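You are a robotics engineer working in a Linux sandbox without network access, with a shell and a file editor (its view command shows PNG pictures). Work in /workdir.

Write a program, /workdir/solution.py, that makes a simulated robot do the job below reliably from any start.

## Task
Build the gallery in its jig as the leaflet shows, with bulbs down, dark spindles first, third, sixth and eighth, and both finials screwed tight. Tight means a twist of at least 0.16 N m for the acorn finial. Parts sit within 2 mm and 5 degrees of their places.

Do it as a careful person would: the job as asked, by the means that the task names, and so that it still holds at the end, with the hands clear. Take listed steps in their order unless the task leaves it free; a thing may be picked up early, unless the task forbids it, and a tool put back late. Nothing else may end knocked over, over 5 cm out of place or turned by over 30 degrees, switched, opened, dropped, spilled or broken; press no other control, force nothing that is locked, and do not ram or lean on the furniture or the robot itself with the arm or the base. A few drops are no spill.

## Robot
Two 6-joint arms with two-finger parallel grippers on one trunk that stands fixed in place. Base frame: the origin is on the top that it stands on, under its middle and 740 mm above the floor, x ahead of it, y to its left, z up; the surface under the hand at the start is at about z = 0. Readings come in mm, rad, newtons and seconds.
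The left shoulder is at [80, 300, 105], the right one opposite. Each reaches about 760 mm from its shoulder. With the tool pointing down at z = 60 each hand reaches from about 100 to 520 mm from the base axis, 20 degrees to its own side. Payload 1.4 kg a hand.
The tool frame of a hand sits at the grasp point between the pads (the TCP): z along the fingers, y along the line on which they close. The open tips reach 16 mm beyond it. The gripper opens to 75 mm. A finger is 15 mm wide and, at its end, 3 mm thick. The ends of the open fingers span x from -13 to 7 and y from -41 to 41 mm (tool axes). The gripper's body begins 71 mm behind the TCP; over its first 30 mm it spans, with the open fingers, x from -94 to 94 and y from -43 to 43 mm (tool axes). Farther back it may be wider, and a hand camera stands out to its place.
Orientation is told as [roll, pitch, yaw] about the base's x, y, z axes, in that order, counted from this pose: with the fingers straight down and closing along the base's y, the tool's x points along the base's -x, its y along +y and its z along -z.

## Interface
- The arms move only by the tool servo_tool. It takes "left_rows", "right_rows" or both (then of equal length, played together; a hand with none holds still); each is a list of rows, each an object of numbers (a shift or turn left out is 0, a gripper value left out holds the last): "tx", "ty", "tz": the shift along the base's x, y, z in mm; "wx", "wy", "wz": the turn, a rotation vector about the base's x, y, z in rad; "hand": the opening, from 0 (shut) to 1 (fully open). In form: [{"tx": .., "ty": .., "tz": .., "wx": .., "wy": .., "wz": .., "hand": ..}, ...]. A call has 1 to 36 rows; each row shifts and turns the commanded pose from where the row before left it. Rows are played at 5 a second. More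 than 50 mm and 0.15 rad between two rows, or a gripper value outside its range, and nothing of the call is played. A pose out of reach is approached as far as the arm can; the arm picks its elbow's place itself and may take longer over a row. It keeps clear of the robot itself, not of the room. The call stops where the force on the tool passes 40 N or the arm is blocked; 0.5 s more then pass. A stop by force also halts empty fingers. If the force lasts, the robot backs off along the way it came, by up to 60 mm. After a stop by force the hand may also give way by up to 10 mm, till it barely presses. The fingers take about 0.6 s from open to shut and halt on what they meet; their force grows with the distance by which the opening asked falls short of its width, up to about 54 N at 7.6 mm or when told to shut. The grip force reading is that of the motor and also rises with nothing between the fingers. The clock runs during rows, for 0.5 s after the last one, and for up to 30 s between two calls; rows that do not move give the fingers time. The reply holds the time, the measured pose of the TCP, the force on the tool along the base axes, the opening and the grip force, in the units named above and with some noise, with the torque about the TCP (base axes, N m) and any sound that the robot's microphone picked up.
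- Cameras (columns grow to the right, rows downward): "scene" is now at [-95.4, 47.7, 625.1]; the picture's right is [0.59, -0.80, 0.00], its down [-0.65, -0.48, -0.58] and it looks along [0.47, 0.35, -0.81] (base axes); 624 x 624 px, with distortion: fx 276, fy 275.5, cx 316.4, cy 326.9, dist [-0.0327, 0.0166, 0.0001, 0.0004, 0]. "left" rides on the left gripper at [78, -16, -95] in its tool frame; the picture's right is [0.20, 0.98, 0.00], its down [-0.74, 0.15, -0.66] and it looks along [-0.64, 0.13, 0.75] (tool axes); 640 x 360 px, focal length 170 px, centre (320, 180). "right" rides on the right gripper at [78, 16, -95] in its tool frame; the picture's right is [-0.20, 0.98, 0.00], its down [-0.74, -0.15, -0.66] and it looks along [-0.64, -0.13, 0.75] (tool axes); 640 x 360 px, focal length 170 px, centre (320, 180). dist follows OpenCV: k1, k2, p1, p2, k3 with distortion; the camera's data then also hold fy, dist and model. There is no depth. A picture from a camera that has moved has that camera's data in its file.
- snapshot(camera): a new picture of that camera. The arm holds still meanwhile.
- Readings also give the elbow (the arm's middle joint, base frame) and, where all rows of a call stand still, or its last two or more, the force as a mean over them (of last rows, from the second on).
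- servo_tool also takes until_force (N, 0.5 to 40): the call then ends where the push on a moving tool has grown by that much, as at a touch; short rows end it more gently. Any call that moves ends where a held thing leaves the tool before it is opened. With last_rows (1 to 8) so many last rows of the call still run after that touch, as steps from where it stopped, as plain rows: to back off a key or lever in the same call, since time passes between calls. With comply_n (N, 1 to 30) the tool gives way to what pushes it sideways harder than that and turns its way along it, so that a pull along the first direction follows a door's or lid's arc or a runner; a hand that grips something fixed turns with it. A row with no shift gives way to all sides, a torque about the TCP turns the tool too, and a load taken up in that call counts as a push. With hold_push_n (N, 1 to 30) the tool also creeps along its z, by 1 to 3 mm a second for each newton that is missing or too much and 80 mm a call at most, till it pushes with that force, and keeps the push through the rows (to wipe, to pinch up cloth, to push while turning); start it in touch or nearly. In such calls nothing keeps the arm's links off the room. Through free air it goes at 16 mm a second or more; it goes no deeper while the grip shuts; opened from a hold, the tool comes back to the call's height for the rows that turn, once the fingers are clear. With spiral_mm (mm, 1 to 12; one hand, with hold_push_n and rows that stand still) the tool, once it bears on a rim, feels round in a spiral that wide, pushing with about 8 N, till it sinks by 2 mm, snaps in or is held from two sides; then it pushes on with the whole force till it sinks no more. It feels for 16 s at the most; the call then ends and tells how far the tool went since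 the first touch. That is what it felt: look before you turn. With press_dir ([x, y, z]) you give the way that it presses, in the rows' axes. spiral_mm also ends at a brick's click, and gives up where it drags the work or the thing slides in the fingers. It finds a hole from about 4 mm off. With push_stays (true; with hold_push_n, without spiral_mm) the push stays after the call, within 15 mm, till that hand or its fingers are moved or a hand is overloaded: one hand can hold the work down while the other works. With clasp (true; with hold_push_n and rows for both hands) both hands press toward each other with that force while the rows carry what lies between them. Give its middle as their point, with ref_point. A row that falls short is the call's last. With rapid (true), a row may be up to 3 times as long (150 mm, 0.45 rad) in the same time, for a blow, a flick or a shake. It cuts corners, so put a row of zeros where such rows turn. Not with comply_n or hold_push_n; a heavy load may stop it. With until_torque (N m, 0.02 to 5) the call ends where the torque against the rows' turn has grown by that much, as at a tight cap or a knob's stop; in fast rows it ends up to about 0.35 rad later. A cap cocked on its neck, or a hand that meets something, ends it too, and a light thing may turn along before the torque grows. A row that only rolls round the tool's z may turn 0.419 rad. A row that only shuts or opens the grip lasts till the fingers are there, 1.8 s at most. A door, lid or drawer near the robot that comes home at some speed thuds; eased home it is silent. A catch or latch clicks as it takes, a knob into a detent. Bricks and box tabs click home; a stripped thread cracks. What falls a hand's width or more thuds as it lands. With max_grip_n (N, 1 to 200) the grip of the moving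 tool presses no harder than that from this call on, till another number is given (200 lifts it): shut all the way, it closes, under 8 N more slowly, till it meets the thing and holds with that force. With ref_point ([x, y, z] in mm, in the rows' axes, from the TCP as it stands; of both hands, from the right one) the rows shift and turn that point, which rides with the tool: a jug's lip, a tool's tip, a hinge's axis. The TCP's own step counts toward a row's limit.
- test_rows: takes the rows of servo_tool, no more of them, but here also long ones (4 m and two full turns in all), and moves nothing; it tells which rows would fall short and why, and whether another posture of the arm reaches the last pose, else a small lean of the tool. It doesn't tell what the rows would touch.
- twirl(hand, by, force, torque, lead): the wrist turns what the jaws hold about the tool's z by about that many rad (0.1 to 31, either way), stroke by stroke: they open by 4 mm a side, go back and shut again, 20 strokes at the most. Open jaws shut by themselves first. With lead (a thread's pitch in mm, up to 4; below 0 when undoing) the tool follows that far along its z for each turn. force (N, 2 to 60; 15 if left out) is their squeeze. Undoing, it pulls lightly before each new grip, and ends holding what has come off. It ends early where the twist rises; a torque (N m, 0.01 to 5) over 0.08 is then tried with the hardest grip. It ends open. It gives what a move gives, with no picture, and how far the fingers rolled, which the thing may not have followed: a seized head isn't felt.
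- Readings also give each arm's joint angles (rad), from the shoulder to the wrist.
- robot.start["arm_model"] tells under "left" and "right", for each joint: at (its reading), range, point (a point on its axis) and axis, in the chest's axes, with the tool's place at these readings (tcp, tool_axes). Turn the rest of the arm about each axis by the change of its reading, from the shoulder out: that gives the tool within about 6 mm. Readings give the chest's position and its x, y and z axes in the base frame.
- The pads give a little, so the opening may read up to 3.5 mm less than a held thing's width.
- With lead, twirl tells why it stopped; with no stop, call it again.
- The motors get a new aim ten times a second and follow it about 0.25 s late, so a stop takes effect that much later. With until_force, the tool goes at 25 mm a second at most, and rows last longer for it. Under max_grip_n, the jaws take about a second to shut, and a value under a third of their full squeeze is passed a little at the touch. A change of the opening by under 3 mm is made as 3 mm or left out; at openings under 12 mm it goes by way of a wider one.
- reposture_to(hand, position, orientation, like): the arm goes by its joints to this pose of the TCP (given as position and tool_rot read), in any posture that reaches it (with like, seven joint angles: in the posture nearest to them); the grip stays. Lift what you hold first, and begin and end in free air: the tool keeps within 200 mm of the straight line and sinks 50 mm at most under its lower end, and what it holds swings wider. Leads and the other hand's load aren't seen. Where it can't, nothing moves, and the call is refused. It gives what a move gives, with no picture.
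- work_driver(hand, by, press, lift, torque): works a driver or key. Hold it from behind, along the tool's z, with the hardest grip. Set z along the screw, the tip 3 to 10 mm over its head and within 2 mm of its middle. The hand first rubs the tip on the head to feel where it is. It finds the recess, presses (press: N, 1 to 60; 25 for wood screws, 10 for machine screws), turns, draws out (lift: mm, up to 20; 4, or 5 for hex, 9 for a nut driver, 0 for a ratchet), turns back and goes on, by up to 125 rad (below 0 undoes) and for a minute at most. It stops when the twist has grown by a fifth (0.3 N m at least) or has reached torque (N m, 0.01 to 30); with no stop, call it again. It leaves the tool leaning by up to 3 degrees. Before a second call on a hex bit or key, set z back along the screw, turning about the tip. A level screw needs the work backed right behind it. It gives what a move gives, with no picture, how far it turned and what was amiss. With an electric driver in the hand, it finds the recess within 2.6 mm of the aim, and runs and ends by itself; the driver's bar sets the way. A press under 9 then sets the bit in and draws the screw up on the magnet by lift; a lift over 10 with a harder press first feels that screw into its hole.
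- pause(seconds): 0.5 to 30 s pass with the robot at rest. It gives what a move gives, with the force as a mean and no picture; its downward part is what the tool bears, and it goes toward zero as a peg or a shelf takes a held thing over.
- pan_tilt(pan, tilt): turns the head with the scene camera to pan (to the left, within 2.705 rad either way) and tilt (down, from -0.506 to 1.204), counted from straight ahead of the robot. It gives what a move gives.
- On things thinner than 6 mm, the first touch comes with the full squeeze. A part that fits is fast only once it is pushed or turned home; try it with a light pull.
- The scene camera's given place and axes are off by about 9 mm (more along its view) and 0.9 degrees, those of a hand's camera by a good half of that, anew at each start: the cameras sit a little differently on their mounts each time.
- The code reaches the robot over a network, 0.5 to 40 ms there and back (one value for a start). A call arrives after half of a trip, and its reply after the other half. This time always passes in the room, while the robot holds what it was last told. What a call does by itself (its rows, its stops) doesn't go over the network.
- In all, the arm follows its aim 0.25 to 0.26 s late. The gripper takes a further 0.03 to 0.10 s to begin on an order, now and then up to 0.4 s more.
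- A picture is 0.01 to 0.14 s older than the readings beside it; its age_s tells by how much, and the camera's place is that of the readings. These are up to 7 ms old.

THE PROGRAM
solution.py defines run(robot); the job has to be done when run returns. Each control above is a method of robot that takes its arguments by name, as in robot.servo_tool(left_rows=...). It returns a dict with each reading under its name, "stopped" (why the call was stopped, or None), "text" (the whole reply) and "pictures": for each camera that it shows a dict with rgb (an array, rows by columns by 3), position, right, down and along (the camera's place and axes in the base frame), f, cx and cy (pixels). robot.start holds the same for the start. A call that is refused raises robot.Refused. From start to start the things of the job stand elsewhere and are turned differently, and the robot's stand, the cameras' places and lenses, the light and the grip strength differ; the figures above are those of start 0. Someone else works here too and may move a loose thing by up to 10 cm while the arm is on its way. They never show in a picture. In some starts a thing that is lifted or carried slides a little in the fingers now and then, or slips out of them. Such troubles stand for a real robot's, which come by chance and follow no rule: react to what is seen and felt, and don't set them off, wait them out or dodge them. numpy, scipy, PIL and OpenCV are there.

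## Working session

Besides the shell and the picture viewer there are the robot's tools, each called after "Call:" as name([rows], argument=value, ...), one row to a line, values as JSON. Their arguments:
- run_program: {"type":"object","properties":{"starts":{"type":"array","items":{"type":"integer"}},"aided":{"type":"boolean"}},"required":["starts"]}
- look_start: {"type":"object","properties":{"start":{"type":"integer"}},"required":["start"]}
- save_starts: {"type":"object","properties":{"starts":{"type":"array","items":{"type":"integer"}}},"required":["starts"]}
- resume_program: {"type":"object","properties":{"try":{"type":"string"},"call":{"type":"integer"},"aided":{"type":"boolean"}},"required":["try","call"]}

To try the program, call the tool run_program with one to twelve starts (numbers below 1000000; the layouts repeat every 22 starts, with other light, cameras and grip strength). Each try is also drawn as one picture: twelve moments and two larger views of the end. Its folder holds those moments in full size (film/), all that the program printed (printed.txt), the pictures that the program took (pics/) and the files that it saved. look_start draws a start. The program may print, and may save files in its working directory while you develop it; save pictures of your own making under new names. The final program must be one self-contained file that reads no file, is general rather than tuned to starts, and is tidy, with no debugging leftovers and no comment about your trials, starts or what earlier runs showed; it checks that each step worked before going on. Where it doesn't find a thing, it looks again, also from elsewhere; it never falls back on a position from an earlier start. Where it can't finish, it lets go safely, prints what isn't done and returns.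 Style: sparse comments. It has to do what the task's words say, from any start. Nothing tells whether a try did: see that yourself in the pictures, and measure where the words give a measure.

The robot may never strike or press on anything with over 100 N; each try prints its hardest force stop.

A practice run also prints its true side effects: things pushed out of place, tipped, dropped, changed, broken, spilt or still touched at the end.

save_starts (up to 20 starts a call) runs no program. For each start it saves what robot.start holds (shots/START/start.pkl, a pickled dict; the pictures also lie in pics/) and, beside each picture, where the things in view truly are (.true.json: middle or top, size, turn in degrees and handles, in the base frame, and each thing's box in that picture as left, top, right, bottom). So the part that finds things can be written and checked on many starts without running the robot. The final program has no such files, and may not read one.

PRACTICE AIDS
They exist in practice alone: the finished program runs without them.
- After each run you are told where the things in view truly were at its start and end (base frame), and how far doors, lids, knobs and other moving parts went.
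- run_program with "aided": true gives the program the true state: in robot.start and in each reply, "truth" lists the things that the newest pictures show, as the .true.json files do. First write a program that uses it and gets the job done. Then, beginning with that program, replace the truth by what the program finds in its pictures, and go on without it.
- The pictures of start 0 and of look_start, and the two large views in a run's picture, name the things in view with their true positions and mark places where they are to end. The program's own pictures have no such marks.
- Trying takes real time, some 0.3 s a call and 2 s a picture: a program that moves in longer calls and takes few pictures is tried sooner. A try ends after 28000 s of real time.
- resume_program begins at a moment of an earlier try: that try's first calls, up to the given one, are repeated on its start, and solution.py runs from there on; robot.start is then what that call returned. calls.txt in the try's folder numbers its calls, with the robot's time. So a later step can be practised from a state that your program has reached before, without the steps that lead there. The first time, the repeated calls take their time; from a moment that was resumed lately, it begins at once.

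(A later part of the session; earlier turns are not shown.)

```bash
cd /workdir; cat src/c_vision.py src/d_world.py
```

```text
# ---------------------------------------------------------------- pictures

class View:
    """A picture with the pose of its camera."""

    def __init__(self, picture):
        self.rgb, self.f = picture['rgb'], picture['f']
        self.centre = np.array([picture['cx'], picture['cy']]) - 0.35
        if 'dist' in picture:
            ideal = np.array([[self.f, 0, picture['cx']], [0, self.f, picture['cy']], [0, 0, 1]])
            real = ideal.copy()
            real[1, 1] = picture['fy']
            self.rgb = cv2.undistort(self.rgb, real, np.array(picture['dist']), None, ideal)
        u, _, v = np.linalg.svd(np.array([picture['right'], picture['down'], picture['along']]).T)
        self.T = pose(picture['position'], u @ v)
        soft = cv2.GaussianBlur(self.rgb.astype(np.float32), (0, 0), 0.6) + 40
        self.tones = cv2.transform(soft, np.array([[0.33, 0.33, 0.33], [1.2, -1.2, 0], [0.45, 0.45, -0.9]], np.float32))
        self.mask = np.zeros(self.rgb.shape[:2], np.uint8)
        self.maps = {}

    @property
    def eye(self):
        return self.T[:3, 3]

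    def project(self, points):
        v = (points - self.eye) @ self.T[:3, :3]
        return self.centre + self.f * v[..., :2] / np.maximum(v[..., 2:], 1), v[..., 2]

    def onto(self, pixels, z):
        """Where the sight lines of these pixels meet the level z."""
        rays = np.c_[(pixels - self.centre) / self.f, np.ones(len(pixels))] @ self.T[:3, :3].T
        return self.eye + rays * ((z - self.eye[2]) / np.minimum(rays[:, 2], -1e-6))[:, None]

    def shows(self, pixels, depth):
        high, wide = self.mask.shape
        x, y = pixels[..., 0], pixels[..., 1]
        ok = (depth > 20) & (x > 3) & (x < wide - 4) & (y > 3) & (y < high - 4)
        i = np.where(ok[..., None], pixels + 0.5, 0).astype(int)
        return ok & (self.mask[i[..., 1], i[..., 0]] == 0)

    def cover(self, hulls, margin):
        self.mask[:] = 0
        for hull in hulls:
            cv2.fillConvexPoly(self.mask, cv2.convexHull(self.project(hull)[0].round().astype(np.int32)), 1)
        self.mask = cv2.dilate(self.mask, np.ones((2 * margin + 1,) * 2, np.uint8))

    def sample(self, image, pixels):
        pixels = pixels.astype(np.float32)
        return cv2.remap(image, pixels[..., 0], pixels[..., 1], cv2.INTER_LINEAR, borderMode=cv2.BORDER_REPLICATE)

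    def flow(self, points, about):
        """How the points move in the picture under a twist about a point."""
        R = self.T[:3, :3]
        v = (points - self.eye) @ R
        J = self.f * (R.T[:2] - (v[:, :2] / v[:, 2:])[..., None] * R.T[2]) / v[:, 2, None, None]
        return np.concatenate([J, np.cross((points - about)[:, None], J)], 2)

    def seek(self, edges, reach):
        """How far along its normal each edge truly lies, and how strong it is there."""
        count = int(reach.max() * 2) + 4
        k, normal = np.arange(-count, count + 1) * 0.5, edges.normal[:, None]
        across = edges.pixels[:, None] + k[:, None] * normal
        profile = sum(self.sample(self.tones, across + a * normal[..., ::-1] * [1, -1]) for a in (-0.8, 0, 0.8)) / 3
        slope, k = profile[:, 2:] - profile[:, :-2], k[2:-2]
        e = norm(slope) / profile[..., 0].mean(1)[:, None]
        e[(edges.kind[:, None] == Shape.HOLE) & (slope[..., 0] < 0)] = 0
        before, at, after, reach = e[:, :-2], e[:, 1:-1], e[:, 2:], reach[:, None]
        peak = (at >= before) & (at > after) & (np.abs(k) <= reach + 0.25)
        merit = peak * at / (at + 0.1) * np.exp(-0.5 * (k / reach) ** 2)
        i = np.arange(len(e)), merit.argmax(1)
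        offset = k[i[1]] + 0.25 * (before[i] - after[i]) / np.minimum(before[i] - 2 * at[i] + after[i], -1e-6)
        return np.where(peak[i], offset, 9), at[i] * peak[i]

    def edge_map(self, blur):
        """Blurred edge strength, for eight directions."""
        if blur not in self.maps:
            gx, gy = (cv2.Sobel(self.tones, cv2.CV_32F, i, 1 - i, scale=0.125) for i in (1, 0))
            xx, xy, yy = (gx * gx).sum(2), (gx * gy).sum(2), (gy * gy).sum(2)
            total = xx + yy + 1e-9
            strength = np.sqrt(total) / self.tones[..., 0]
            strength = strength / (strength + 0.08) * (self.mask == 0)
            layers = []
            for a in np.arange(8) * np.pi / 8:
                share = (float(np.cos(a)) ** 2 * xx + float(np.sin(2 * a)) * xy + float(np.sin(a)) ** 2 * yy) / total
                layers.append(cv2.GaussianBlur(strength * np.square(np.square(share)), (0, 0), blur))
            self.maps[blur] = np.clip(np.array(layers) * (255 * blur ** 0.7), 0, 255).astype(np.uint8)
        return self.maps[blur]

    def support(self, pixels, normal, blur):
        high, wide = self.mask.shape
        way = np.round(np.arctan2(normal[..., 1], normal[..., 0]) / np.pi * 8).astype(int) % 8
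        x, y = np.clip(pixels[..., 0] + 0.5, 0, wide - 1), np.clip(pixels[..., 1] + 0.5, 0, high - 1)
        return self.edge_map(blur)[way, y.astype(int), x.astype(int)] / 255

    def hunt(self, edges, flow, cov, rng):
        """Random search, coarse to fine, for the twist that lays the edges on the picture."""
        root = np.linalg.cholesky(cov + 1e-12 * np.eye(6))
        i = rng.permutation(len(flow))[:300]
        flow = flow[i] @ root
        spread = np.sqrt((flow ** 2).sum((1, 2)).mean())
        tries = rng.normal(size=(3000, 6))
        for k, blur in enumerate([b for b in (5, 3) if b < spread * 0.7] + [2, 2, 1, 1, 1]):
            pixels = edges.pixels[i] + (tries @ flow.reshape(-1, 6).T).reshape(len(tries), -1, 2)
            merit = self.support(pixels, edges.normal[i], blur).mean(1) - 0.002 * (tries ** 2).sum(1)
            best = tries[np.argsort(-merit)[:30]]
            tries = np.vstack([best, np.repeat(best, 25, 0) + rng.normal(size=(750, 6)) * 0.3 * 0.65 ** k])
        return root @ best[0]


class Edges:
    """Edge points as a view shows them, without those that something hides."""

    def __init__(self, view, points, normal, kind, ok):
        self.points, self.kind = points[ok], kind[ok]
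        self.pixels = view.project(self.points)[0]
        self.normal = unit((normal[ok] @ view.T[:3, :3])[:, :2])

    def __len__(self):
        return len(self.points)

    @classmethod
    def of(cls, view, shape, T, blockers):
        points, normal, kind = shape.edges(carry(inv(T), view.eye))
        points = carry(T, points)
        ok = view.shows(*view.project(points))
        rays = unit(points - view.eye)
        for other, place in [(shape, T), *blockers]:
            to = carry(place, other.middle) - view.eye
            i = np.nonzero(ok & (to @ to - (rays @ to) ** 2 < other.radius ** 2))[0]
            if len(i):
                back = inv(place)
                ok[i] = ~other.hides(carry(back, view.eye), carry(back, points[i]), -0.25 if place is T else 0.3)
        return cls(view, points, normal @ T[:3, :3].T, kind, ok)

    @classmethod
    def of_fingers(cls, view, T, width):
        lines = []
        for sign in (-1, 1):
            inside = width / 2 - sign * carry(inv(T), view.eye)[1]
            for path, seen in ((FINGER_FRONT, True), (FINGER_BACK, inside > 5), (FINGER_INNER, inside < -3)):
                path = carry(T, on_finger(path, sign, width))
                lines += [(a + (b - a) * f, b - a) for a, b in zip(path, path[1:]) if seen for f in np.linspace(0.1, 0.9, 8)]
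        points, tangent = np.array(lines).transpose(1, 0, 2)
        return cls(view, points, np.cross(tangent, points - view.eye), np.zeros(len(points)), np.ones(len(points), bool))


def evidence(edges, rows, offset, strength, miss, tolerance):
    """Information matrix and vector of a twist, less what a bias common to all edges could explain."""
    weight = (strength > 0.03) * strength / (strength + 0.1) / (1 + (miss / tolerance) ** 2) ** 2
    weight *= np.where(edges.kind == Shape.CREASE, 0.4, 1)
    weight /= 0.4 ** 2 * (1 + weight.sum() / 80)
    A = np.c_[rows, edges.normal, edges.kind == Shape.RIM, edges.kind == Shape.HOLE]
    H, g = A.T @ (weight[:, None] * A), A.T @ (weight * offset)
    bias = np.linalg.inv(H[6:, 6:] + np.diag(np.array([0.12, 0.12, 0.25, 0.3]) ** -2))
    return H[:6, :6] - H[:6, 6:] @ bias @ H[6:, :6], g[:6] - H[:6, 6:] @ bias @ g[6:]


def agreement(edges, strength, miss):
    weight = np.where(edges.kind == Shape.CREASE, 0.3, 1)
    return weight @ ((strength > 0.03) & (np.abs(miss) < 0.9)) / weight.sum()


# ---------------------------------------------------------------- what is known of arms and things

SEEN = 0.6


def spread(mm, rad):
    return np.diag(np.r_[np.ones(3) * mm, np.ones(3) * rad] ** 2)


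class Thing:
    """A part. T is its pose in the base frame, or in the tool frame of the arm that holds it."""

    def __init__(self, kind, T):
        self.kind, self.shape, self.T = kind, SHAPES[kind], T
        self.arm, self.index, self.match, self.built = None, None, None, False

    def correct(self, d):
        self.T = nudged(self.T, d)

    @property
    def place(self):
        return self.T if self.arm is None else self.arm.tool @ self.T


class Body:
    """How an arm truly stands for its readings: base, zeros, sag, play, slack and camera mount."""
    BASE, ZERO, SAG, PLAY, SLACK, MOUNT = (slice(k, k + 6) for k in range(0, 36, 6))
    SLACK_SIZE = 0.002

    def __init__(self, side):
        self.side, self.mount, self.q, self.sense = side, lens_mount(side), np.zeros(6), np.zeros(6)
        self.index, self.errors = None, np.zeros(36)
        self.errors[self.SAG] = [0, 0.0007, 0.0014, 0.003, 0.015, 0.01]

    def prior(self):
        free = float(self.side < 0)
        return np.diag(np.r_[8 * free + 0.01, 8 * free + 0.01, 4, 0.012, 0.02, 1e-5, 0.03 * free + 1e-5, [0.025] * 5,
                             1e-5, 0.0005, 0.0008, 0.003, 0.012, 0.015, 0.002, [0.0007] * 5, [self.SLACK_SIZE] * 6,
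                             3.5, 3.5, 3.5, 0.007, 0.007, 0.007] ** 2)

    def correct(self, d):
        self.errors += d

    def stand(self):
        """The true pose of the frame in which the arm is read."""
        origin = base_of(self.side)
        return nudged(pose(origin), self.errors[self.BASE]) @ pose(-origin)

    def offsets(self, load):
        e = self.errors
        return e[self.ZERO] + e[self.SAG] * load + e[self.PLAY] * self.sense + e[self.SLACK]

    def true(self, q):
        """The tool's true pose at these readings, and its twist by the errors."""
        load = gravity(*chain(q + self.errors[self.ZERO], self.side))
        T, points, axes = chain(q + self.offsets(load), self.side)
        J = np.vstack([np.cross(axes, T[:3, 3] - points).T, axes.T])
        by_base = lever(T[:3, 3] - base_of(self.side))
        return self.stand() @ T, np.hstack([by_base, J, J * load, J * self.sense, J, np.zeros((6, 6))])

    @property
    def tool(self):
        return self.true(self.q)[0]

    def camera(self):
        T, J = self.true(self.q)
        C = T @ nudged(self.mount, self.errors[self.MOUNT])
        J = lever(C[:3, 3] - T[:3, 3]) @ J
        J[:, self.MOUNT] = both(T[:3, :3])
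        return C, J

    def aim(self, T):
        """The readings at which the tool truly stands at T."""
        q = joints(inv(self.stand()) @ T, self.side)
        return q - self.offsets(gravity(*chain(q, self.side)))


class World:
    """A Kalman filter over the arms' errors and the things' poses, fed with the edges in the hands' pictures."""

    def __init__(self):
        self.cov, self.owners, self.things = np.zeros((0, 0)), [], []
        self.rng = np.random.default_rng(0)

    def enlist(self, owner, cov):
        n = len(self.cov)
        owner.index = slice(n, n + len(cov))
        self.cov = np.pad(self.cov, (0, len(cov)))
        self.cov[owner.index, owner.index] = cov
        self.owners.append(owner)

    def add(self, kind, T, cov):
        thing = Thing(kind, T)
        self.enlist(thing, cov)
        self.things.append(thing)
        return thing

    def put(self, thing, T, cov, arm=None, on=None):
        """Gives a thing a new pose, uncertain by cov and by as much as the thing that it sits on."""
        thing.T, thing.arm, i = T, arm, thing.index
        J = np.zeros((6, len(self.cov)))
        if on is not None:
            J[:, on.index] = lever(T[:3, 3] - on.T[:3, 3])
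        rows = J @ self.cov
        self.cov[i], self.cov[:, i] = rows, rows.T
        self.cov[i, i] = rows @ J.T + cov
        if thing not in self.things:
            self.things.append(thing)

    def loosen(self, thing, cov):
        self.cov[thing.index, thing.index] += cov

    def fade(self, arm, keep):
        """An arm's slack is drawn anew as it moves."""
        i = arm.index.start + np.arange(36)[Body.SLACK]
        arm.errors[Body.SLACK] *= keep
        self.cov[i] *= keep
        self.cov[:, i] *= keep
        self.cov[i, i] += (1 - keep ** 2) * Body.SLACK_SIZE ** 2

    def correct(self, d):
        for owner in self.owners:
            owner.correct(d[owner.index])

    def sighting(self, view, arm, thing):
        """A thing's edges (for None the fingers'), their flow, and its twist before the camera by the errors."""
        view.T, by_camera = arm.camera()
        tool, by_tool = arm.true(arm.q)
        J = np.zeros((6, len(self.cov)))
        if thing is None:
            T, edges = tool, Edges.of_fingers(view, tool, arm.width)
            J[:, arm.index] = by_tool
        else:
            T = thing.place
            edges = Edges.of(view, thing.shape, T, [(t.shape, t.place) for t in self.things if t is not thing])
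            J[:, thing.index] = np.eye(6) if thing.arm is None else both(tool[:3, :3])
            if thing.arm is not None:
                J[:, arm.index] = lever(T[:3, 3] - tool[:3, 3]) @ by_tool
        J[:, arm.index] -= lever(T[:3, 3] - view.eye) @ by_camera
        return edges, view.flow(edges.points, T[:3, 3]), J

    def solve(self, cov, facts, done):
        """The correction still due after the one done, and the new covariance."""
        info = sum(J.T @ H @ J for J, H, g in facts)
        cov = np.linalg.solve(np.eye(len(cov)) + cov @ info, cov)
        cov = (cov + cov.T) / 2
        return cov @ (sum(J.T @ g for J, H, g in facts) + info @ done) - done, cov

    def polish(self, view, arm, targets, cov, done, reaches):
        """Iterated update from the nearest edges. Returns the correction, the covariance and each target's match."""
        after, matches = cov, {}
        for most in reaches:
            seen = []
            for target in targets:
                edges, flow, J = self.sighting(view, arm, target)
                if len(edges) >= 10:
                    rows = (edges.normal[..., None] * flow).sum(1)
                    reach = np.clip(1.3 + 2 * np.sqrt(((rows @ (J @ after @ J.T)) * rows).sum(1)), 1.5, most)
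                    seen.append((target, edges, J, rows, *view.seek(edges, reach), reach))
            if not seen:
                break
            step = np.zeros(len(cov))
            for k in range(4):
                facts = [(J, *evidence(edges, rows, offset, strength, offset - rows @ (J @ step), reach * (0.5 + 0.5 ** k)))
                         for _, edges, J, rows, offset, strength, reach in seen]
                step, after = self.solve(cov, facts, done)
            self.correct(step)
            done = done + step
            matches = {target: agreement(edges, strength, offset - rows @ (J @ step))
                       for target, edges, J, rows, offset, strength, _ in seen}
        return done, after, matches

    def absorb(self, view, arm, fingers=False):
        """Takes in a picture. Each thing's match tells how well it was seen, or is None."""
        doubt = np.sqrt(np.diag(self.cov)[arm.index][Body.MOUNT][:3].max())
        view.T = arm.camera()[0]
        view.cover([carry(arm.tool, hull) for hull in arm.hulls()], 2 + int(doubt * 1.5))
        targets = [t for t in self.things if t.arm in (None, arm)] + [None] * fingers
        sizes = {t: len(self.sighting(view, arm, t)[0]) for t in targets}
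        targets = sorted((t for t in targets if sizes[t] >= 10), key=lambda t: (t is not None, -sizes[t]))
        done, cov, matches, good = np.zeros(len(self.cov)), self.cov, {}, []
        for target in targets:
            edges, flow, J = self.sighting(view, arm, target)
            if len(edges) < 10:
                continue
            C, start = J @ cov @ J.T, np.zeros(len(cov))
            if ((flow @ C) * flow).sum((1, 2)).mean() > 1.5 ** 2:
                start = cov @ J.T @ np.linalg.solve(C + 1e-12 * np.eye(6), view.hunt(edges, flow, C, self.rng))
                self.correct(start)
            step, after, match = self.polish(view, arm, [target], cov, start, (3, 2))
            matches[target] = match.get(target, 0)
            if matches[target] > (0.72 if start.any() else SEEN):
                good.append(target)
                done, cov = done + step, after
            else:
                self.correct(-step)
        done, self.cov, final = self.polish(view, arm, good, self.cov, done, (1.6, 1.6))
        matches.update(final)
        view.T = arm.camera()[0]
        for thing in self.things:
            thing.match = matches.get(thing)
        return matches
```

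```bash
cd /workdir; cat src/e_arm.py src/f_planner.py src/h_hands.py
```

```text
# ---------------------------------------------------------------- moving an arm

class Trouble(Exception):
    """A step did not work."""


class Arm(Body):
    """One arm. Poses given to it are true ones; it sends the readings that lead there."""

    def __init__(self, robot, world, name):
        super().__init__(1 if name == 'left' else -1)
        self.robot, self.world, self.name, self.held = robot, world, name, None
        world.enlist(self, self.prior())
        self.read(robot.start)
        self.sent, self.opening = self.reading, self.width

    def read(self, reply):
        roll, pitch, yaw = reply[self.name + '_tool_rot']
        self.reading = pose(reply[self.name + '_position'], turn(Z * yaw) @ turn(Y * pitch) @ turn(X * roll) @ DOWN)
        self.q, self.width = joints(self.reading, self.side), reply[self.name + '_grip_width']
        self.force = np.array(reply.get(self.name + '_mean force', reply[self.name + '_ft_force']))
        self.torque, self.reply = np.array(reply[self.name + '_wrist_torque']), reply

    def hulls(self):
        return [on_finger(part, sign, self.width) for part in (FINGER_TIP, FINGER_ROOT) for sign in (-1, 1)] + [PALM]

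    def play(self, poses, width=None, **options):
        """Plays poses of the readings' frame as rows. Returns whether all of them were played."""
        for first in range(0, len(poses), 36):
            rows, moved, q = [], 0.0, joints(self.sent, self.side)
            for T in poses[first:first + 36]:
                rows.append(dict(zip(('tx', 'ty', 'tz', 'wx', 'wy', 'wz'), gap(self.sent, T).tolist())))
                if width is not None:
                    self.opening = min(width, FULL_OPEN)
                    rows[-1]['hand'] = float(self.opening / FULL_OPEN)
                step = joints(T, self.side) - q
                self.sense = np.clip(self.sense + step / 0.004, -1, 1)
                self.sent, q, moved = T, q + step, moved + np.abs(step).max()
            reply = self.robot.servo_tool(**{self.name + '_rows': rows}, **options)
            self.read(reply)
            self.world.fade(self, 0.99 * np.exp(-moved / 0.5))
            if reply['stopped'] or 'out of reach' in reply['text']:
                self.sent = self.reading
                return False
        return True

    def glide(self, goal, step):
        """Poses on the straight way from the last one sent to goal."""
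        twist = gap(self.sent, goal)
        count = int(max(norm(twist[:3]) / step, norm(twist[3:]) / min(0.14, step / 150))) + 1
        return [nudged(self.sent, twist * (k + 1) / count) for k in range(count)]

    def go(self, T, step=30, rest=1, **options):
        poses = self.glide(chain(self.aim(T), self.side)[0], step)
        return self.play(poses + poses[-1:] * rest, **options)

    def nudge(self, twist, step=10, rest=1, **options):
        poses = self.glide(nudged(self.sent, np.r_[twist, np.zeros(6 - len(twist))]), step)
        return self.play(poses + poses[-1:] * rest, **options)

    def follow(self, route, pace=1.0, **options):
        """Moves evenly in the joints through the postures of a route."""
        poses, q = [], joints(self.sent, self.side)
        for goal in route:
            probe = [chain(q + (goal - q) * f, self.side)[0] for f in np.linspace(0, 1, 13)]
            steps = np.array([gap(a, b) for a, b in zip(probe, probe[1:])])
            count = int(12 * max(norm(steps[:, :3]).max() / 45, norm(steps[:, 3:]).max() / 0.14) / pace) + 1
            poses += [chain(q + (goal - q) * (k + 1) / count, self.side)[0] for k in range(count)]
            q = goal
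        return self.play(poses + poses[-1:] * 2, **options)

    def settle(self, T, within=0.8, tries=2):
        """Goes to T, and again with half of the miss allowed for where the joints stick."""
        self.go(T, step=15)
        for _ in range(tries):
            miss = gap(self.tool, T)
            if norm(miss[:3]) < within:
                break
            self.nudge(miss / 2, rest=0)

    def grip(self, width, force=200):
        self.play([self.sent] * (3 if width else 7), width, max_grip_n=force)

    def look(self, fingers=False):
        view = View(self.robot.snapshot(camera=self.name)['pictures'][self.name])
        self.q = joints(view.T @ inv(self.mount), self.side)
        self.world.absorb(view, self, fingers)
        return view


# ---------------------------------------------------------------- planning

MAST = [(0, 0, 350, 22, 22, 350, 1), (0, 0, 15, 50, 50, 15, 1)]
PEDESTALS = [(60, y, 70, 52, 52, 70, 1) for y in (-300, 300)] + [(60, y, 2, 38, 103, 3, 0) for y in (-300, 300)]


class Room:
    """The solids that a hand has to keep clear of."""

    def __init__(self, placed):
        rows = [(np.eye(4), solid) for solid in MAST + PEDESTALS]
        rows += [(T, solid) for shape, T in placed for solid in shape.solids]
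        self.centre = np.array([carry(T, solid[:3]) for T, solid in rows])
        self.axes = np.array([T[:3, :3] for T, _ in rows])
        self.half = np.array([solid[3:6] for _, solid in rows], float)
        self.round = np.array([solid[6] > 0 for _, solid in rows])

    def distances(self, points, among=slice(None)):
        v = np.abs((points - self.centre[among, None]) @ self.axes[among])
        drums = self.round[among]
        v[drums, :, 0], v[drums, :, 1] = np.hypot(v[drums, :, 0], v[drums, :, 1]), -1e3
        v -= self.half[among, None]
        return norm(np.maximum(v, 0)) + np.minimum(v.max(2), 0)

    def clearance(self, points, radii=0.0, most=30):
        middle = (points.min(0) + points.max(0)) / 2
        near = self.distances(middle[None])[:, 0] < (norm(points - middle) + radii).max() + most
        least = min((points[:, 2] - radii).min(), most)
        return min(least, (self.distances(points, near) - radii).min()) if near.any() else least

    def hand_clearance(self, T, side, width):
        return min(self.clearance(carry(T, balls[:, :3]), balls[:, 3]) for balls in hand_balls(side, round(width)))


def raised(q, side, by, inward=0.0):
    """A posture with the hand higher up, leaning outward where the wrist can't keep it as it is."""
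    T = chain(q, side)[0]
    out = unit((T[:3, 3] - base_of(side)) * [1, 1, 0])
    for back in inward + np.arange(0, 200, 20):
        up = joints(shifted(T, Z * by - out * back), side)
        if up[2] > 0.5:
            break
    return np.clip(up, LOW + 0.03, HIGH - 0.03)


def route(arm, room, goal, width, load):
    """Postures that lead to the goal with room to spare for hand, forearm and load (points), or None."""
    start, side, stand, known = joints(arm.sent, arm.side), arm.side, arm.stand(), {}
    offsets = arm.offsets(gravity(*chain((start + goal) / 2, side)))

    def measure(q):
        T, points, axes = chain(q + offsets, side)
        T = stand @ T
        least = min(room.hand_clearance(T, side, width), room.clearance(*arm_balls(points, axes, side)))
        return T[:3, 3], least if load is None else min(least, room.clearance(carry(T, load)))

    def spare(a, b, floor):
        key = a.tobytes() + b.tobytes()
        if key not in known:
            known[key] = 0
            shares = np.linspace(0, 1, int(np.abs(b - a).max() / 0.045) + 3)
            for f in np.r_[shares[2::4], shares[::4], shares[1::2]]:
                p, clear = measure(a + (b - a) * f)
                wanted = min([20] + [there - 2 + 0.3 * max(norm(p - end) - 25, 0) for end, there in ends])
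                known[key] = min(known[key], clear - wanted)
                if known[key] <= floor:
                    break
        return known[key]

    ends = [measure(start), measure(goal)]
    lifts = [(0, 0), (30, 0), (65, 0), (110, 0), (160, 0), (160, 120), (230, 60), (230, 200)]
    ups = [[raised(q, side, *lift) if lift[0] else q for lift in lifts] for q in (start, goal)]
    best, most = None, -10
    for i, j in sorted(product(range(len(lifts)), repeat=2), key=lambda ij: sum(ij) + max(ij)):
        way = [ups[0][k] for k in sorted({0, min(i, 2), i})] + [ups[1][k] for k in sorted({0, min(j, 2), j})[::-1]]
        if all(spare(a, b, most) > most for a, b in zip(way, way[1:])):
            best, most = way[1:], min(spare(a, b, most) for a, b in zip(way, way[1:]))
        if most > -1:
            break
    return best


class Grip:
    """A way to hold a thing: the tool's pose in its frame, tilted in the fingers' plane, and the width there."""

    def __init__(self, height, width, tilt, pad, floor=-99.0, cost=0.0):
        R = turn(Y * -tilt) @ DOWN
        T = pose(Z * height - R @ (Z * pad), R)
        self.T = shifted(T, Z * max(0, floor - carry(T, FINGER_TIP)[:, 2].min()))
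        self.width, self.tilt, self.cost = width, tilt, cost + 1.5 * abs(tilt - 0.1) ** 1.5


TILTS = np.radians(np.arange(-110, 111, 10))
STEEP = np.radians(np.arange(-30, 51, 10))
GRIPS = {
    'foot rail': [Grip(9, 36, t, 10, 3) for t in STEEP],
    'top rail': [Grip(8, 30, t, 10, 3) for t in STEEP],
    'spindle': [Grip(62, 14, t, 10) for t in STEEP],
    'post': [Grip(53, 24, t, 9) for t in TILTS],
    'finial': [Grip(8, 28, t, 10, 2.5) for t in STEEP],
}
TURNS = {kind: [flat(0, 0, 0, a) for a in np.arange(0, 6.28, np.pi if 'rail' in kind else np.pi / 12)] for kind in GRIPS}


def approach(H):
    """The steepest way up that keeps a thing between the fingers."""
    return unit(Z - H[:3, 1] * H[2, 1])


def stance_for(arm, room, poses, width, rises, sight=None):
    """The best of these tool poses, each to be kept along a way up. Returns cost and number, or None."""
    back, side, ranked = inv(arm.stand()), arm.side, []
    offsets = arm.offsets(np.array([0, 8, 5, 1, 0, 0]))
    for k, H in enumerate(poses):
        q = joints(back @ H, side) - offsets
        room_left = leeway(q)
        if room_left > 0.04:
            room_left = min(room_left, leeway(joints(back @ shifted(H, approach(H) * rises[-1]), side) - offsets))
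        if room_left > 0.04:
            ranked.append((0.2 * abs(q[5]) + 0.5 * abs(q[4] - np.pi / 2) + 0.08 / room_left + 0.1 / (q[2] - 0.3), k))
    best = None
    for cost, k in sorted(ranked):
        if best is not None and cost + 0.5 > best[0]:
            break
        H = poses[k]
        clear = min(room.hand_clearance(shifted(H, approach(H) * rise), side, width) for rise in rises)
        if sight is not None:
            line = np.linspace(sight, carry(H, arm.mount[:3, 3]), 12)[2:]
            cost += 0.15 * max(0, 12 - room.clearance(line))
        if clear > 0.8 and (best is None or cost + 4 / clear < best[0]):
            best = cost + 4 / clear, k
    return best


# ---------------------------------------------------------------- taking and fitting

def resting(xy, yaw=0.02, tilt=0.002, z=0.2):
    return np.diag(np.array([xy, xy, z, tilt, tilt, yaw]) ** 2)


class Seat:
    """A thing's place on another one. The two first meet with the thing by entry above it."""

    def __init__(self, on, x, z, entry):
        self.on, self.local, self.entry = on, flat(x, 0, z), entry

    @property
    def T(self):
        return self.on.T @ self.local


class Hands:
    def __init__(self, robot):
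        self.robot, self.world, self.fixtures = robot, World(), []
        self.arms = [Arm(robot, self.world, name) for name in ('left', 'right')]

    def room(self, *but):
        return Room([(t.shape, t.T) for t in self.world.things if t.arm is None and t not in but] + self.fixtures)

    def look(self, arm, fingers=False):
        return arm.look(fingers)

    def travel(self, arm, T, width=None):
        goal = arm.aim(T)
        load = None if arm.held is None else carry(arm.held.T, arm.held.shape.cloud[::2])
        way = route(arm, self.room(), goal, max(width or 0, arm.width), load) if leeway(goal) > 0 else None
        if way is None:
            raise Trouble('no free way for the arm')
        if not arm.follow(way, width=width):
            raise Trouble('the arm was stopped on its way')

    def rise_over(self, thing, H):
        """How far the fingers have to rise from the grasp H to clear the thing."""
        near = carry(thing.place, thing.shape.cloud)
        near = near[norm((near - H[:3, 3])[:, :2]) < 50]
        return (near[:, 2].max() - carry(H, FINGER_TIP)[:, 2].min() + 8) / approach(H)[2]

    def to_take(self, arm, room, thing, grip):
        poses = [thing.T @ S @ grip.T for S in TURNS[thing.kind]]
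        rise = self.rise_over(thing, poses[0])
        found = stance_for(arm, room, poses, grip.width + 13, (0, rise / 2, rise))
        return found and (found[0], inv(thing.T) @ poses[found[1]])

    def to_fit(self, arm, room, thing, seat, grasp, width):
        poses = [seat.T @ S @ grasp for S in TURNS[thing.kind]]
        top = seat.entry + 14
        found = stance_for(arm, room, poses, width + 7, (0, 15, top / 2, top), seat.T[:3, 3] + Z * seat.entry)
        return found and (found[0], TURNS[thing.kind][found[1]])

    def plan(self, thing, seat, arms):
        best, with_it, without = (np.inf,), self.room(), self.room(thing)
        for grip, arm in product(sorted(GRIPS[thing.kind], key=lambda g: g.cost), arms):
            if grip.cost + 1.5 < best[0]:
                take = self.to_take(arm, with_it, thing, grip)
                fit = take and self.to_fit(arm, without, thing, seat, grip.T, grip.width)
                if fit and grip.cost + take[0] + fit[0] < best[0]:
                    best = grip.cost + take[0] + fit[0], arm, grip, take[1]
        if len(best) == 1:
            raise Trouble(f'no grasp for the {thing.kind}')
        return best

    def take(self, arm, thing, grip, grasp, lift):
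        H = thing.T @ grasp
        rise = self.rise_over(thing, H)
        self.travel(arm, shifted(H, approach(H) * rise), grip.width + 13)
        self.look(arm)
        if (thing.match or 0) < SEEN:
            raise Trouble(f'the {thing.kind} is not where it was')
        H = thing.T @ grasp
        if norm(gap(arm.tool, shifted(H, approach(H) * rise))[:3]) > 2.5:
            arm.go(shifted(H, approach(H) * rise))
        arm.go(shifted(H, approach(H) * 1.5), step=12)
        self.look(arm)
        arm.settle(thing.T @ grasp)
        before = arm.tool
        arm.grip(0)
        if abs(arm.width - grip.width + 1.2) > 3:
            raise Trouble(f'the fingers missed the {thing.kind}')
        ideal = inv(grasp)
        T = nudged(ideal, gap(ideal, inv(before) @ thing.T) * [1, 0, 1, 0, 1, 0])
        self.world.put(thing, T, np.diag(np.array([0.7, 0.4, 0.6, 0.01, 0.012, 0.01]) ** 2), arm=arm)
        arm.held = thing
        arm.nudge(Z * lift, step=10, rest=0)

    def fit(self, arm, thing, seat, grip):
        found = self.to_fit(arm, self.room(), thing, seat, inv(thing.T), grip.width)
        if not found:
            raise Trouble(f'the {thing.kind} is held badly')
        seat.local = seat.local @ found[1]

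        def over(height, aside=(0, 0, 0)):
            return shifted(seat.T, Z * height + aside) @ inv(thing.T)

        def miss():
            return gap(seat.T, thing.place)[:3]

        self.travel(arm, over(seat.entry + 12))
        self.look(arm)
        aside = np.zeros(3)
        for attempt in range(10):
            arm.go(over(seat.entry + 2.5, aside), step=8)
            if attempt % 2 == 0:
                self.look(arm)
            before = miss()
            arm.go(over(seat.entry - 5, aside), step=2.5)
            print('   attempt', attempt, before - Z * seat.entry, miss() - Z * seat.entry, arm.force)
            if miss()[2] < seat.entry - 3:
                break
            aside = (aside - miss() / 2) * [1, 1, 0]
        else:
            raise Trouble(f'the {thing.kind} does not go in')
        return over, miss

    def let_go(self, arm, thing, T, cov, width, on=None):
        H = arm.tool
        rise = self.rise_over(thing, H)
        arm.grip(width)
        arm.held = None
        self.world.put(thing, T, cov, on=on)
        arm.nudge(approach(H) * rise, step=12)
```

```bash
cd /workdir; cat dev/devlib.py dev/exp_base.py dev/exp4.py dev/mock.py dev/build.py dev/mont.py dev/zoom.py; ls runs/010_start13 | head -100
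```

```text
import pickle,time,os,copy
np.set_printoptions(precision=2,suppress=True,linewidth=200)
def overlay(view,world,k=2,box=None,things=None):
    im=view.rgb.copy(); im[view.mask>0]=(im[view.mask>0]*.6).astype(np.uint8)+np.uint8([0,0,40]); im=cv2.resize(im,None,fx=k,fy=k,interpolation=cv2.INTER_CUBIC)
    for t in things or world.things:
        e=Edges.of(view,t.shape,t.place,[(o.shape,o.place) for o in world.things if o is not t])
        col=(0,255,255) if (t.match or 0)>.45 else (255,0,255)
        for a,b in zip(e.pixels,e.normal):
            d=b[::-1]*[1,-1]*.6*k; c=(a+.5)*k-.5
            cv2.line(im,tuple(np.round((c-d)*16).astype(int)),tuple(np.round((c+d)*16).astype(int)),col,1,cv2.LINE_AA,4)
    if box: im=im[box[1]*k:box[3]*k,box[0]*k:box[2]*k]
    return im[::-1,::-1].copy()
def from_truth(truth):
    out=[]
    for t in truth:
        if 'yaw' not in t: continue
        n=t['name']; x,y,z=t['centre']; yaw=np.radians(t['yaw']); lo=t['foot_top_z'][0]
        if t['tilt']>3: continue
        if n=='gallery jig': out.append(('jig',flat(x,y,0,yaw),n))
        elif 'board' in n: out.append(('stand' if 'right' in n else 'board',flat(x,y,0,yaw+np.pi/2),n))
        else:
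            for k in ('foot rail','top rail','spindle','post','finial'):
                if k in n: out.append((k,flat(x,y,lo,yaw),n))
    return out
def resting(xy,yaw=0.05,tilt=0.002,z=0.2): return np.diag(np.array([xy,xy,z,tilt,tilt,yaw])**2)
class Spy:
    def __init__(s,robot): s._r=robot; s.start=robot.start; s.Refused=robot.Refused; s.n=0; s.truth=robot.start.get('truth'); s.t=0
    def __getattr__(s,name):
        if name.startswith('_'): raise AttributeError(name)
        f=getattr(s._r,name)
        def call(**k):
            r=f(**k); s.n+=1; s.t=r.get('time',s.t)
            if 'truth' in r: s.truth=r['truth']
            if r.get('stopped'): print('  [%d] stopped:'%s.n,r['stopped'])
            elif 'out of reach' in r['text']: print('  [%d] out of reach'%s.n)
            for l in r['text'].split('\n'):
                if any(w in l for w in('sound','heard','click','thud','crack','microphone')): print('  [%d]'%s.n,l)
            return r
        return call
class Pk(pickle.Pickler):
    def persistent_id(s,o):
        if isinstance(o,Spy): return ('spy',)
        if isinstance(o,View): return ('none',)
        if isinstance(o,Shape):
            for k,v in SHAPES.items():
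                if v is o: return ('shape',k)
        if isinstance(o,type) and globals().get(o.__name__) is o and o.__module__==Spy.__module__: return ('cls',o.__name__)
class Up(pickle.Unpickler):
    def persistent_load(s,p): return s.spy if p[0]=='spy' else None if p[0]=='none' else SHAPES[p[1]] if p[0]=='shape' else globals()[p[1]]
def save(job,name):
    with open(name+'.pkl','wb') as f: Pk(f).dump((job.robot.n,job))
    print('CHECKPOINT',name,'call',job.robot.n,'t',job.robot.t)
def restore(robot,path):
    u=Up(open(path,'rb')); u.spy=Spy(robot); u.spy.n,job=u.load()
    for a in job.arms:
        if robot is not None and a.name+'_position' in robot.start: a.read(robot.start)
    return job
NL=[0]
def dev_look(s,a,fingers=False):
    C0=a.camera()[0]; h0=a.held and a.held.T; v=a.look(fingers); NL[0]+=1
    print('look %d [%d] t%.0f'%(NL[0],s.robot.n,s.robot.t),(gap(C0,v.T)*[1,1,1,1e3,1e3,1e3]).round(1),' '.join('%s%s%.0f'%('*'*(t is a.held),t.kind[:2],t.match*100) for t in s.world.things if t.match is not None),'' if a.held is None else (gap(h0,a.held.T)*[1,1,1,1e3,1e3,1e3]).round(1))
    cv2.imwrite('ov%03d.jpg'%NL[0],overlay(v,s.world)[...,::-1]); return v
Hands.look=dev_look
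def timed(f):
    def g(*a,**k):
        t=time.process_time(); r=f(*a,**k); t=time.process_time()-t
        if t>1.5: print('   slow',f.__name__,'%.1f'%t)
        return r
    return g
route=timed(route)
def get(job,kind): return [t for t in job.world.things if t.kind==kind]
def tell(job,word):
    for t in job.robot.truth or []:
        if word in t['name']: print('   truth',t['name'],t['centre'],t.get('yaw'),t.get('tilt'))
def say(a,tag): print('  ',tag,'tool',a.tool[:3,3],'lag',gap(a.sent,a.reading)[:3],'F',a.force,'M',a.torque,'w',a.width,a.reply[a.name+'_grasp_force'])
def stance(side,az,r,z,tilt,roll=0.):
    return pose(base_of(side)+turn(Z*az)@X*r+Z*z,turn(Z*az)@turn(Y*-tilt)@turn(Z*roll)@DOWN)
def survey(J):
    a=J.arms[0]; w=J.world; seen=set()
    def add():
        for t in J.robot.truth:
            if 'leaflet' in t['name']: J.fixtures=[(Shape(boxes=[slab(210,96,0,265)]),flat(*t['centre'][:2],0,np.radians(t['yaw'])))]
        for k,T,n in from_truth(J.robot.truth):
            key=(n,round(T[0,3]/5),round(T[1,3]/5))
            if key in seen: continue
            seen.add(key); big=k in('jig','board','stand','foot rail','top rail')
            w.add(k,T,resting(4,.02 if big else 1e-4,.001 if big else .01)).label=n
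    add(); a.follow([joints(stance(1,0,280,210,.35),1)])
    for az,roll,wd in ((0,0,75),(-.9,-.8,30),(-.6,1.,75),(.5,-1,50),(1.1,.6,75)):
        a.follow([joints(stance(1,az,280,210,.35,roll),1)],width=wd); J.look(a,fingers=True); add()
def place(J,t,seat,cov,lift=20):
    t0=time.process_time(); cost,a,grip,grasp=J.plan(t,seat,J.arms[:1]); print('PLAN',t.kind,'%.2f'%cost,'tilt %.0f'%np.degrees(grip.tilt),'%.1fs'%(time.process_time()-t0))
    J.take(a,t,grip,grasp,lift); say(a,'taken'); over,miss=J.fit(a,t,seat,grip)
    if seat.entry>20:
        a.go(over(5),step=6,until_force=12); say(a,'nearly'); print(miss())
    a.go(over(-2.5),step=3); say(a,'home'); print('   miss',miss())
    J.let_go(a,t,seat.T,cov,grip.width+7,seat.on); J.look(a); print('   off',gap(seat.T,t.T)*[1,1,1,1e3,1e3,1e3])
def run(robot):
    J=Hands(Spy(robot)); survey(J); foot,jig=get(J,'foot rail')[0],get(J,'jig')[0]
    place(J,foot,Seat(jig,0,JIG_TOP,9),resting(.6,.005)); save(J,'foot')
    pools={c:[t for t in get(J,'spindle') if c in t.label] for c in('dark','pale')}
    for k,x in enumerate(HOLES):
        place(J,pools['dark' if k in(0,2,5,7) else 'pale'].pop(),Seat(foot,x,FOOT_HIGH-TENON,TENON),resting(.4,1e-4,.02))
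    save(J,'spindles')
    for t,x in zip(get(J,'post'),RODS):
        place(J,t,Seat(foot,x,FOOT_HIGH,ROD_HIGH-FOOT_HIGH),resting(.4,1e-4,.01))
    save(J,'posts')
import sys,json,glob; sys.path.insert(0,'/workdir/dev')
def layout(st):
    T={}
    for k in (st%22,st%22+22):
      for f in glob.glob(f'/workdir/shots/{k}/pics/*.true.json'):
        J=json.load(open(f))
        for t in (J if isinstance(J,list) else J['things']):
            if 'yaw' in t: T[(t['name'],round(t['centre'][0]/30),round(t['centre'][1]/30))]=t
    return list(T.values())
class Mock:
    class Refused(Exception): pass
    def __init__(s,st):
        d=pickle.load(open(f'/workdir/shots/{st}/start.pkl','rb')); s.truth=layout(st); s.t=0; s.w={'left':75.,'right':75.}; s.T={}; s.stop=0
        for h in s.w:
            r,p,y=d[h+'_tool_rot']; s.T[h]=pose(d[h+'_position'],turn(Z*y)@turn(Y*p)@turn(X*r)@DOWN)
        s.start=s.reply(); s.start['pictures']=d['pictures']
    def reply(s):
        from scipy.spatial.transform import Rotation as Ro
        r=dict(stopped=None,text='',time=s.t,truth=s.truth)
        for h in s.w:
            r.update({h+'_position':s.T[h][:3,3].tolist(),h+'_tool_rot':Ro.from_matrix(s.T[h][:3,:3]@DOWN).as_euler('xyz').tolist(),h+'_grip_width':s.w[h],h+'_ft_force':[0,0,0],h+'_wrist_torque':[0,0,0],h+'_grasp_force':0})
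        return r
    def servo_tool(s,left_rows=None,right_rows=None,**k):
        for h,rows in(('left',left_rows),('right',right_rows)):
            for r in rows or []:
                d=np.array([r.get(x,0) for x in('tx','ty','tz','wx','wy','wz')]); assert norm(d[:3])<=50 and (norm(d[3:])<=.15 or k.get('rapid') or norm(unit(d[3:])-s.T[h][:3,2]*np.sign(d[3:]@s.T[h][:3,2]))<1e-3),d
                s.T[h]=nudged(s.T[h],d); s.t+=.2; q=joints(s.T[h],1 if h=='left' else -1)
                if leeway(q)<-.02: print('MOCK out of reach',h,q)
                if 'hand' in r: s.w[h]=r['hand']*75 if r['hand']>0 else s.stop
        s.t+=.5; return s.reply()
    def snapshot(s,camera): return dict(text='',pictures=s.start['pictures'])
def mockify():
    def look(s,a,fingers=False):
        NL[0]+=1
        for t in s.world.things: t.match=1
    Hands.look=look; take=Hands.take
    def tk(s,arm,thing,grip,*a,**k): s.robot._r.stop=grip.width-1; return take(s,arm,thing,grip,*a,**k)
    Hands.take=tk
if __name__=='__main__':
    import os; os.makedirs('/tmp/mock',exist_ok=True); os.chdir('/tmp/mock')
    exec(open('/workdir/solution.py').read()); mockify()
    for st in sys.argv[1:]:
        print('=====',st); m=Mock(int(st)); run(m); print('time',m.t,'looks',NL[0])
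import sys,glob,os
def source(extra=()):
    return ''.join(open(f).read() for f in sorted(glob.glob('/workdir/src/[a-y]_*.py'))+list(extra))
if __name__=='__main__':
    open('/workdir/solution.py','w').write(source(['/workdir/dev/'+f for f in sys.argv[1:]]).rstrip()+'\n')
import sys
from PIL import Image, ImageDraw
def mont(files,out,cols=2,scale=1.0,rot=True,crop=None):
    ims=[]
    for f in files:
        im=Image.open(f).convert('RGB')
        if crop: im=im.crop(crop)
        if rot and 'scene' not in f: im=im.rotate(180)
        im=im.resize((int(im.width*scale),int(im.height*scale)),Image.BICUBIC)
        ImageDraw.Draw(im).text((3,3),f.split('/')[-1],fill=(255,0,255))
        ims.append(im)
    w=max(i.width for i in ims);h=max(i.height for i in ims)
    W=Image.new('RGB',(w*cols,h*((len(ims)+cols-1)//cols)))
    for i,im in enumerate(ims): W.paste(im,((i%cols)*w,(i//cols)*h))
    W.save(out)
if __name__=='__main__':
    import argparse
    p=argparse.ArgumentParser(); p.add_argument('files',nargs='+'); p.add_argument('-o',default='/tmp/m.png'); p.add_argument('-c',type=int,default=2); p.add_argument('-s',type=float,default=1); p.add_argument('-n',action='store_true'); p.add_argument('--crop',default=None)
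    a=p.parse_args(); mont(a.files,a.o,a.c,a.s,not a.n,tuple(map(int,a.crop.split(','))) if a.crop else None)
import sys, numpy as np, cv2
def zoom(im,box,k,gamma=1.0,grid=10):
    x0,y0,x1,y1=box
    z=cv2.resize(im[y0:y1,x0:x1],None,fx=k,fy=k,interpolation=cv2.INTER_CUBIC)
    z=(255*(z/255.)**gamma).astype(np.uint8).copy()
    for x in range((x0+grid-1)//grid*grid,x1,grid):
        X=int((x-x0+.5)*k); cv2.line(z,(X,0),(X,6),(0,255,255),1)
        if x%(2*grid)==0: cv2.putText(z,str(x),(X-10,18),0,0.35,(0,255,255))
        for y in range((y0+grid-1)//grid*grid,y1,grid): z[int((y-y0+.5)*k),X]=(0,255,255)
    for y in range((y0+grid-1)//grid*grid,y1,grid):
        Y=int((y-y0+.5)*k); cv2.line(z,(0,Y),(6,Y),(0,255,255),1)
        if y%(2*grid)==0: cv2.putText(z,str(y),(8,Y+4),0,0.35,(0,255,255))
    return z
calls.txt
film
film.png
foot.pkl
ov001.jpg
ov002.jpg
ov003.jpg
ov004.jpg
ov005.jpg
ov006.jpg
ov007.jpg
ov008.jpg
ov009.jpg
ov010.jpg
ov011.jpg
ov012.jpg
ov013.jpg
ov014.jpg
ov015.jpg
ov016.jpg
ov017.jpg
ov018.jpg
ov019.jpg
ov020.jpg
ov021.jpg
ov022.jpg
ov023.jpg
ov024.jpg
ov025.jpg
ov026.jpg
ov027.jpg
ov028.jpg
ov029.jpg
ov030.jpg
ov031.jpg
ov032.jpg
ov033.jpg
ov034.jpg
ov035.jpg
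ov036.jpg
ov037.jpg
ov038.jpg
ov039.jpg
ov040.jpg
ov041.jpg
ov042.jpg
ov043.jpg
ov044.jpg
ov045.jpg
ov046.jpg
ov047.jpg
ov048.jpg
ov049.jpg
ov050.jpg
ov051.jpg
ov052.jpg
ov053.jpg
ov054.jpg
ov055.jpg
ov056.jpg
ov057.jpg
ov058.jpg
ov059.jpg
ov060.jpg
ov061.jpg
ov062.jpg
ov063.jpg
ov064.jpg
ov065.jpg
ov066.jpg
pics
posts.pkl
printed.txt
solution.py
spindles.pkl
```

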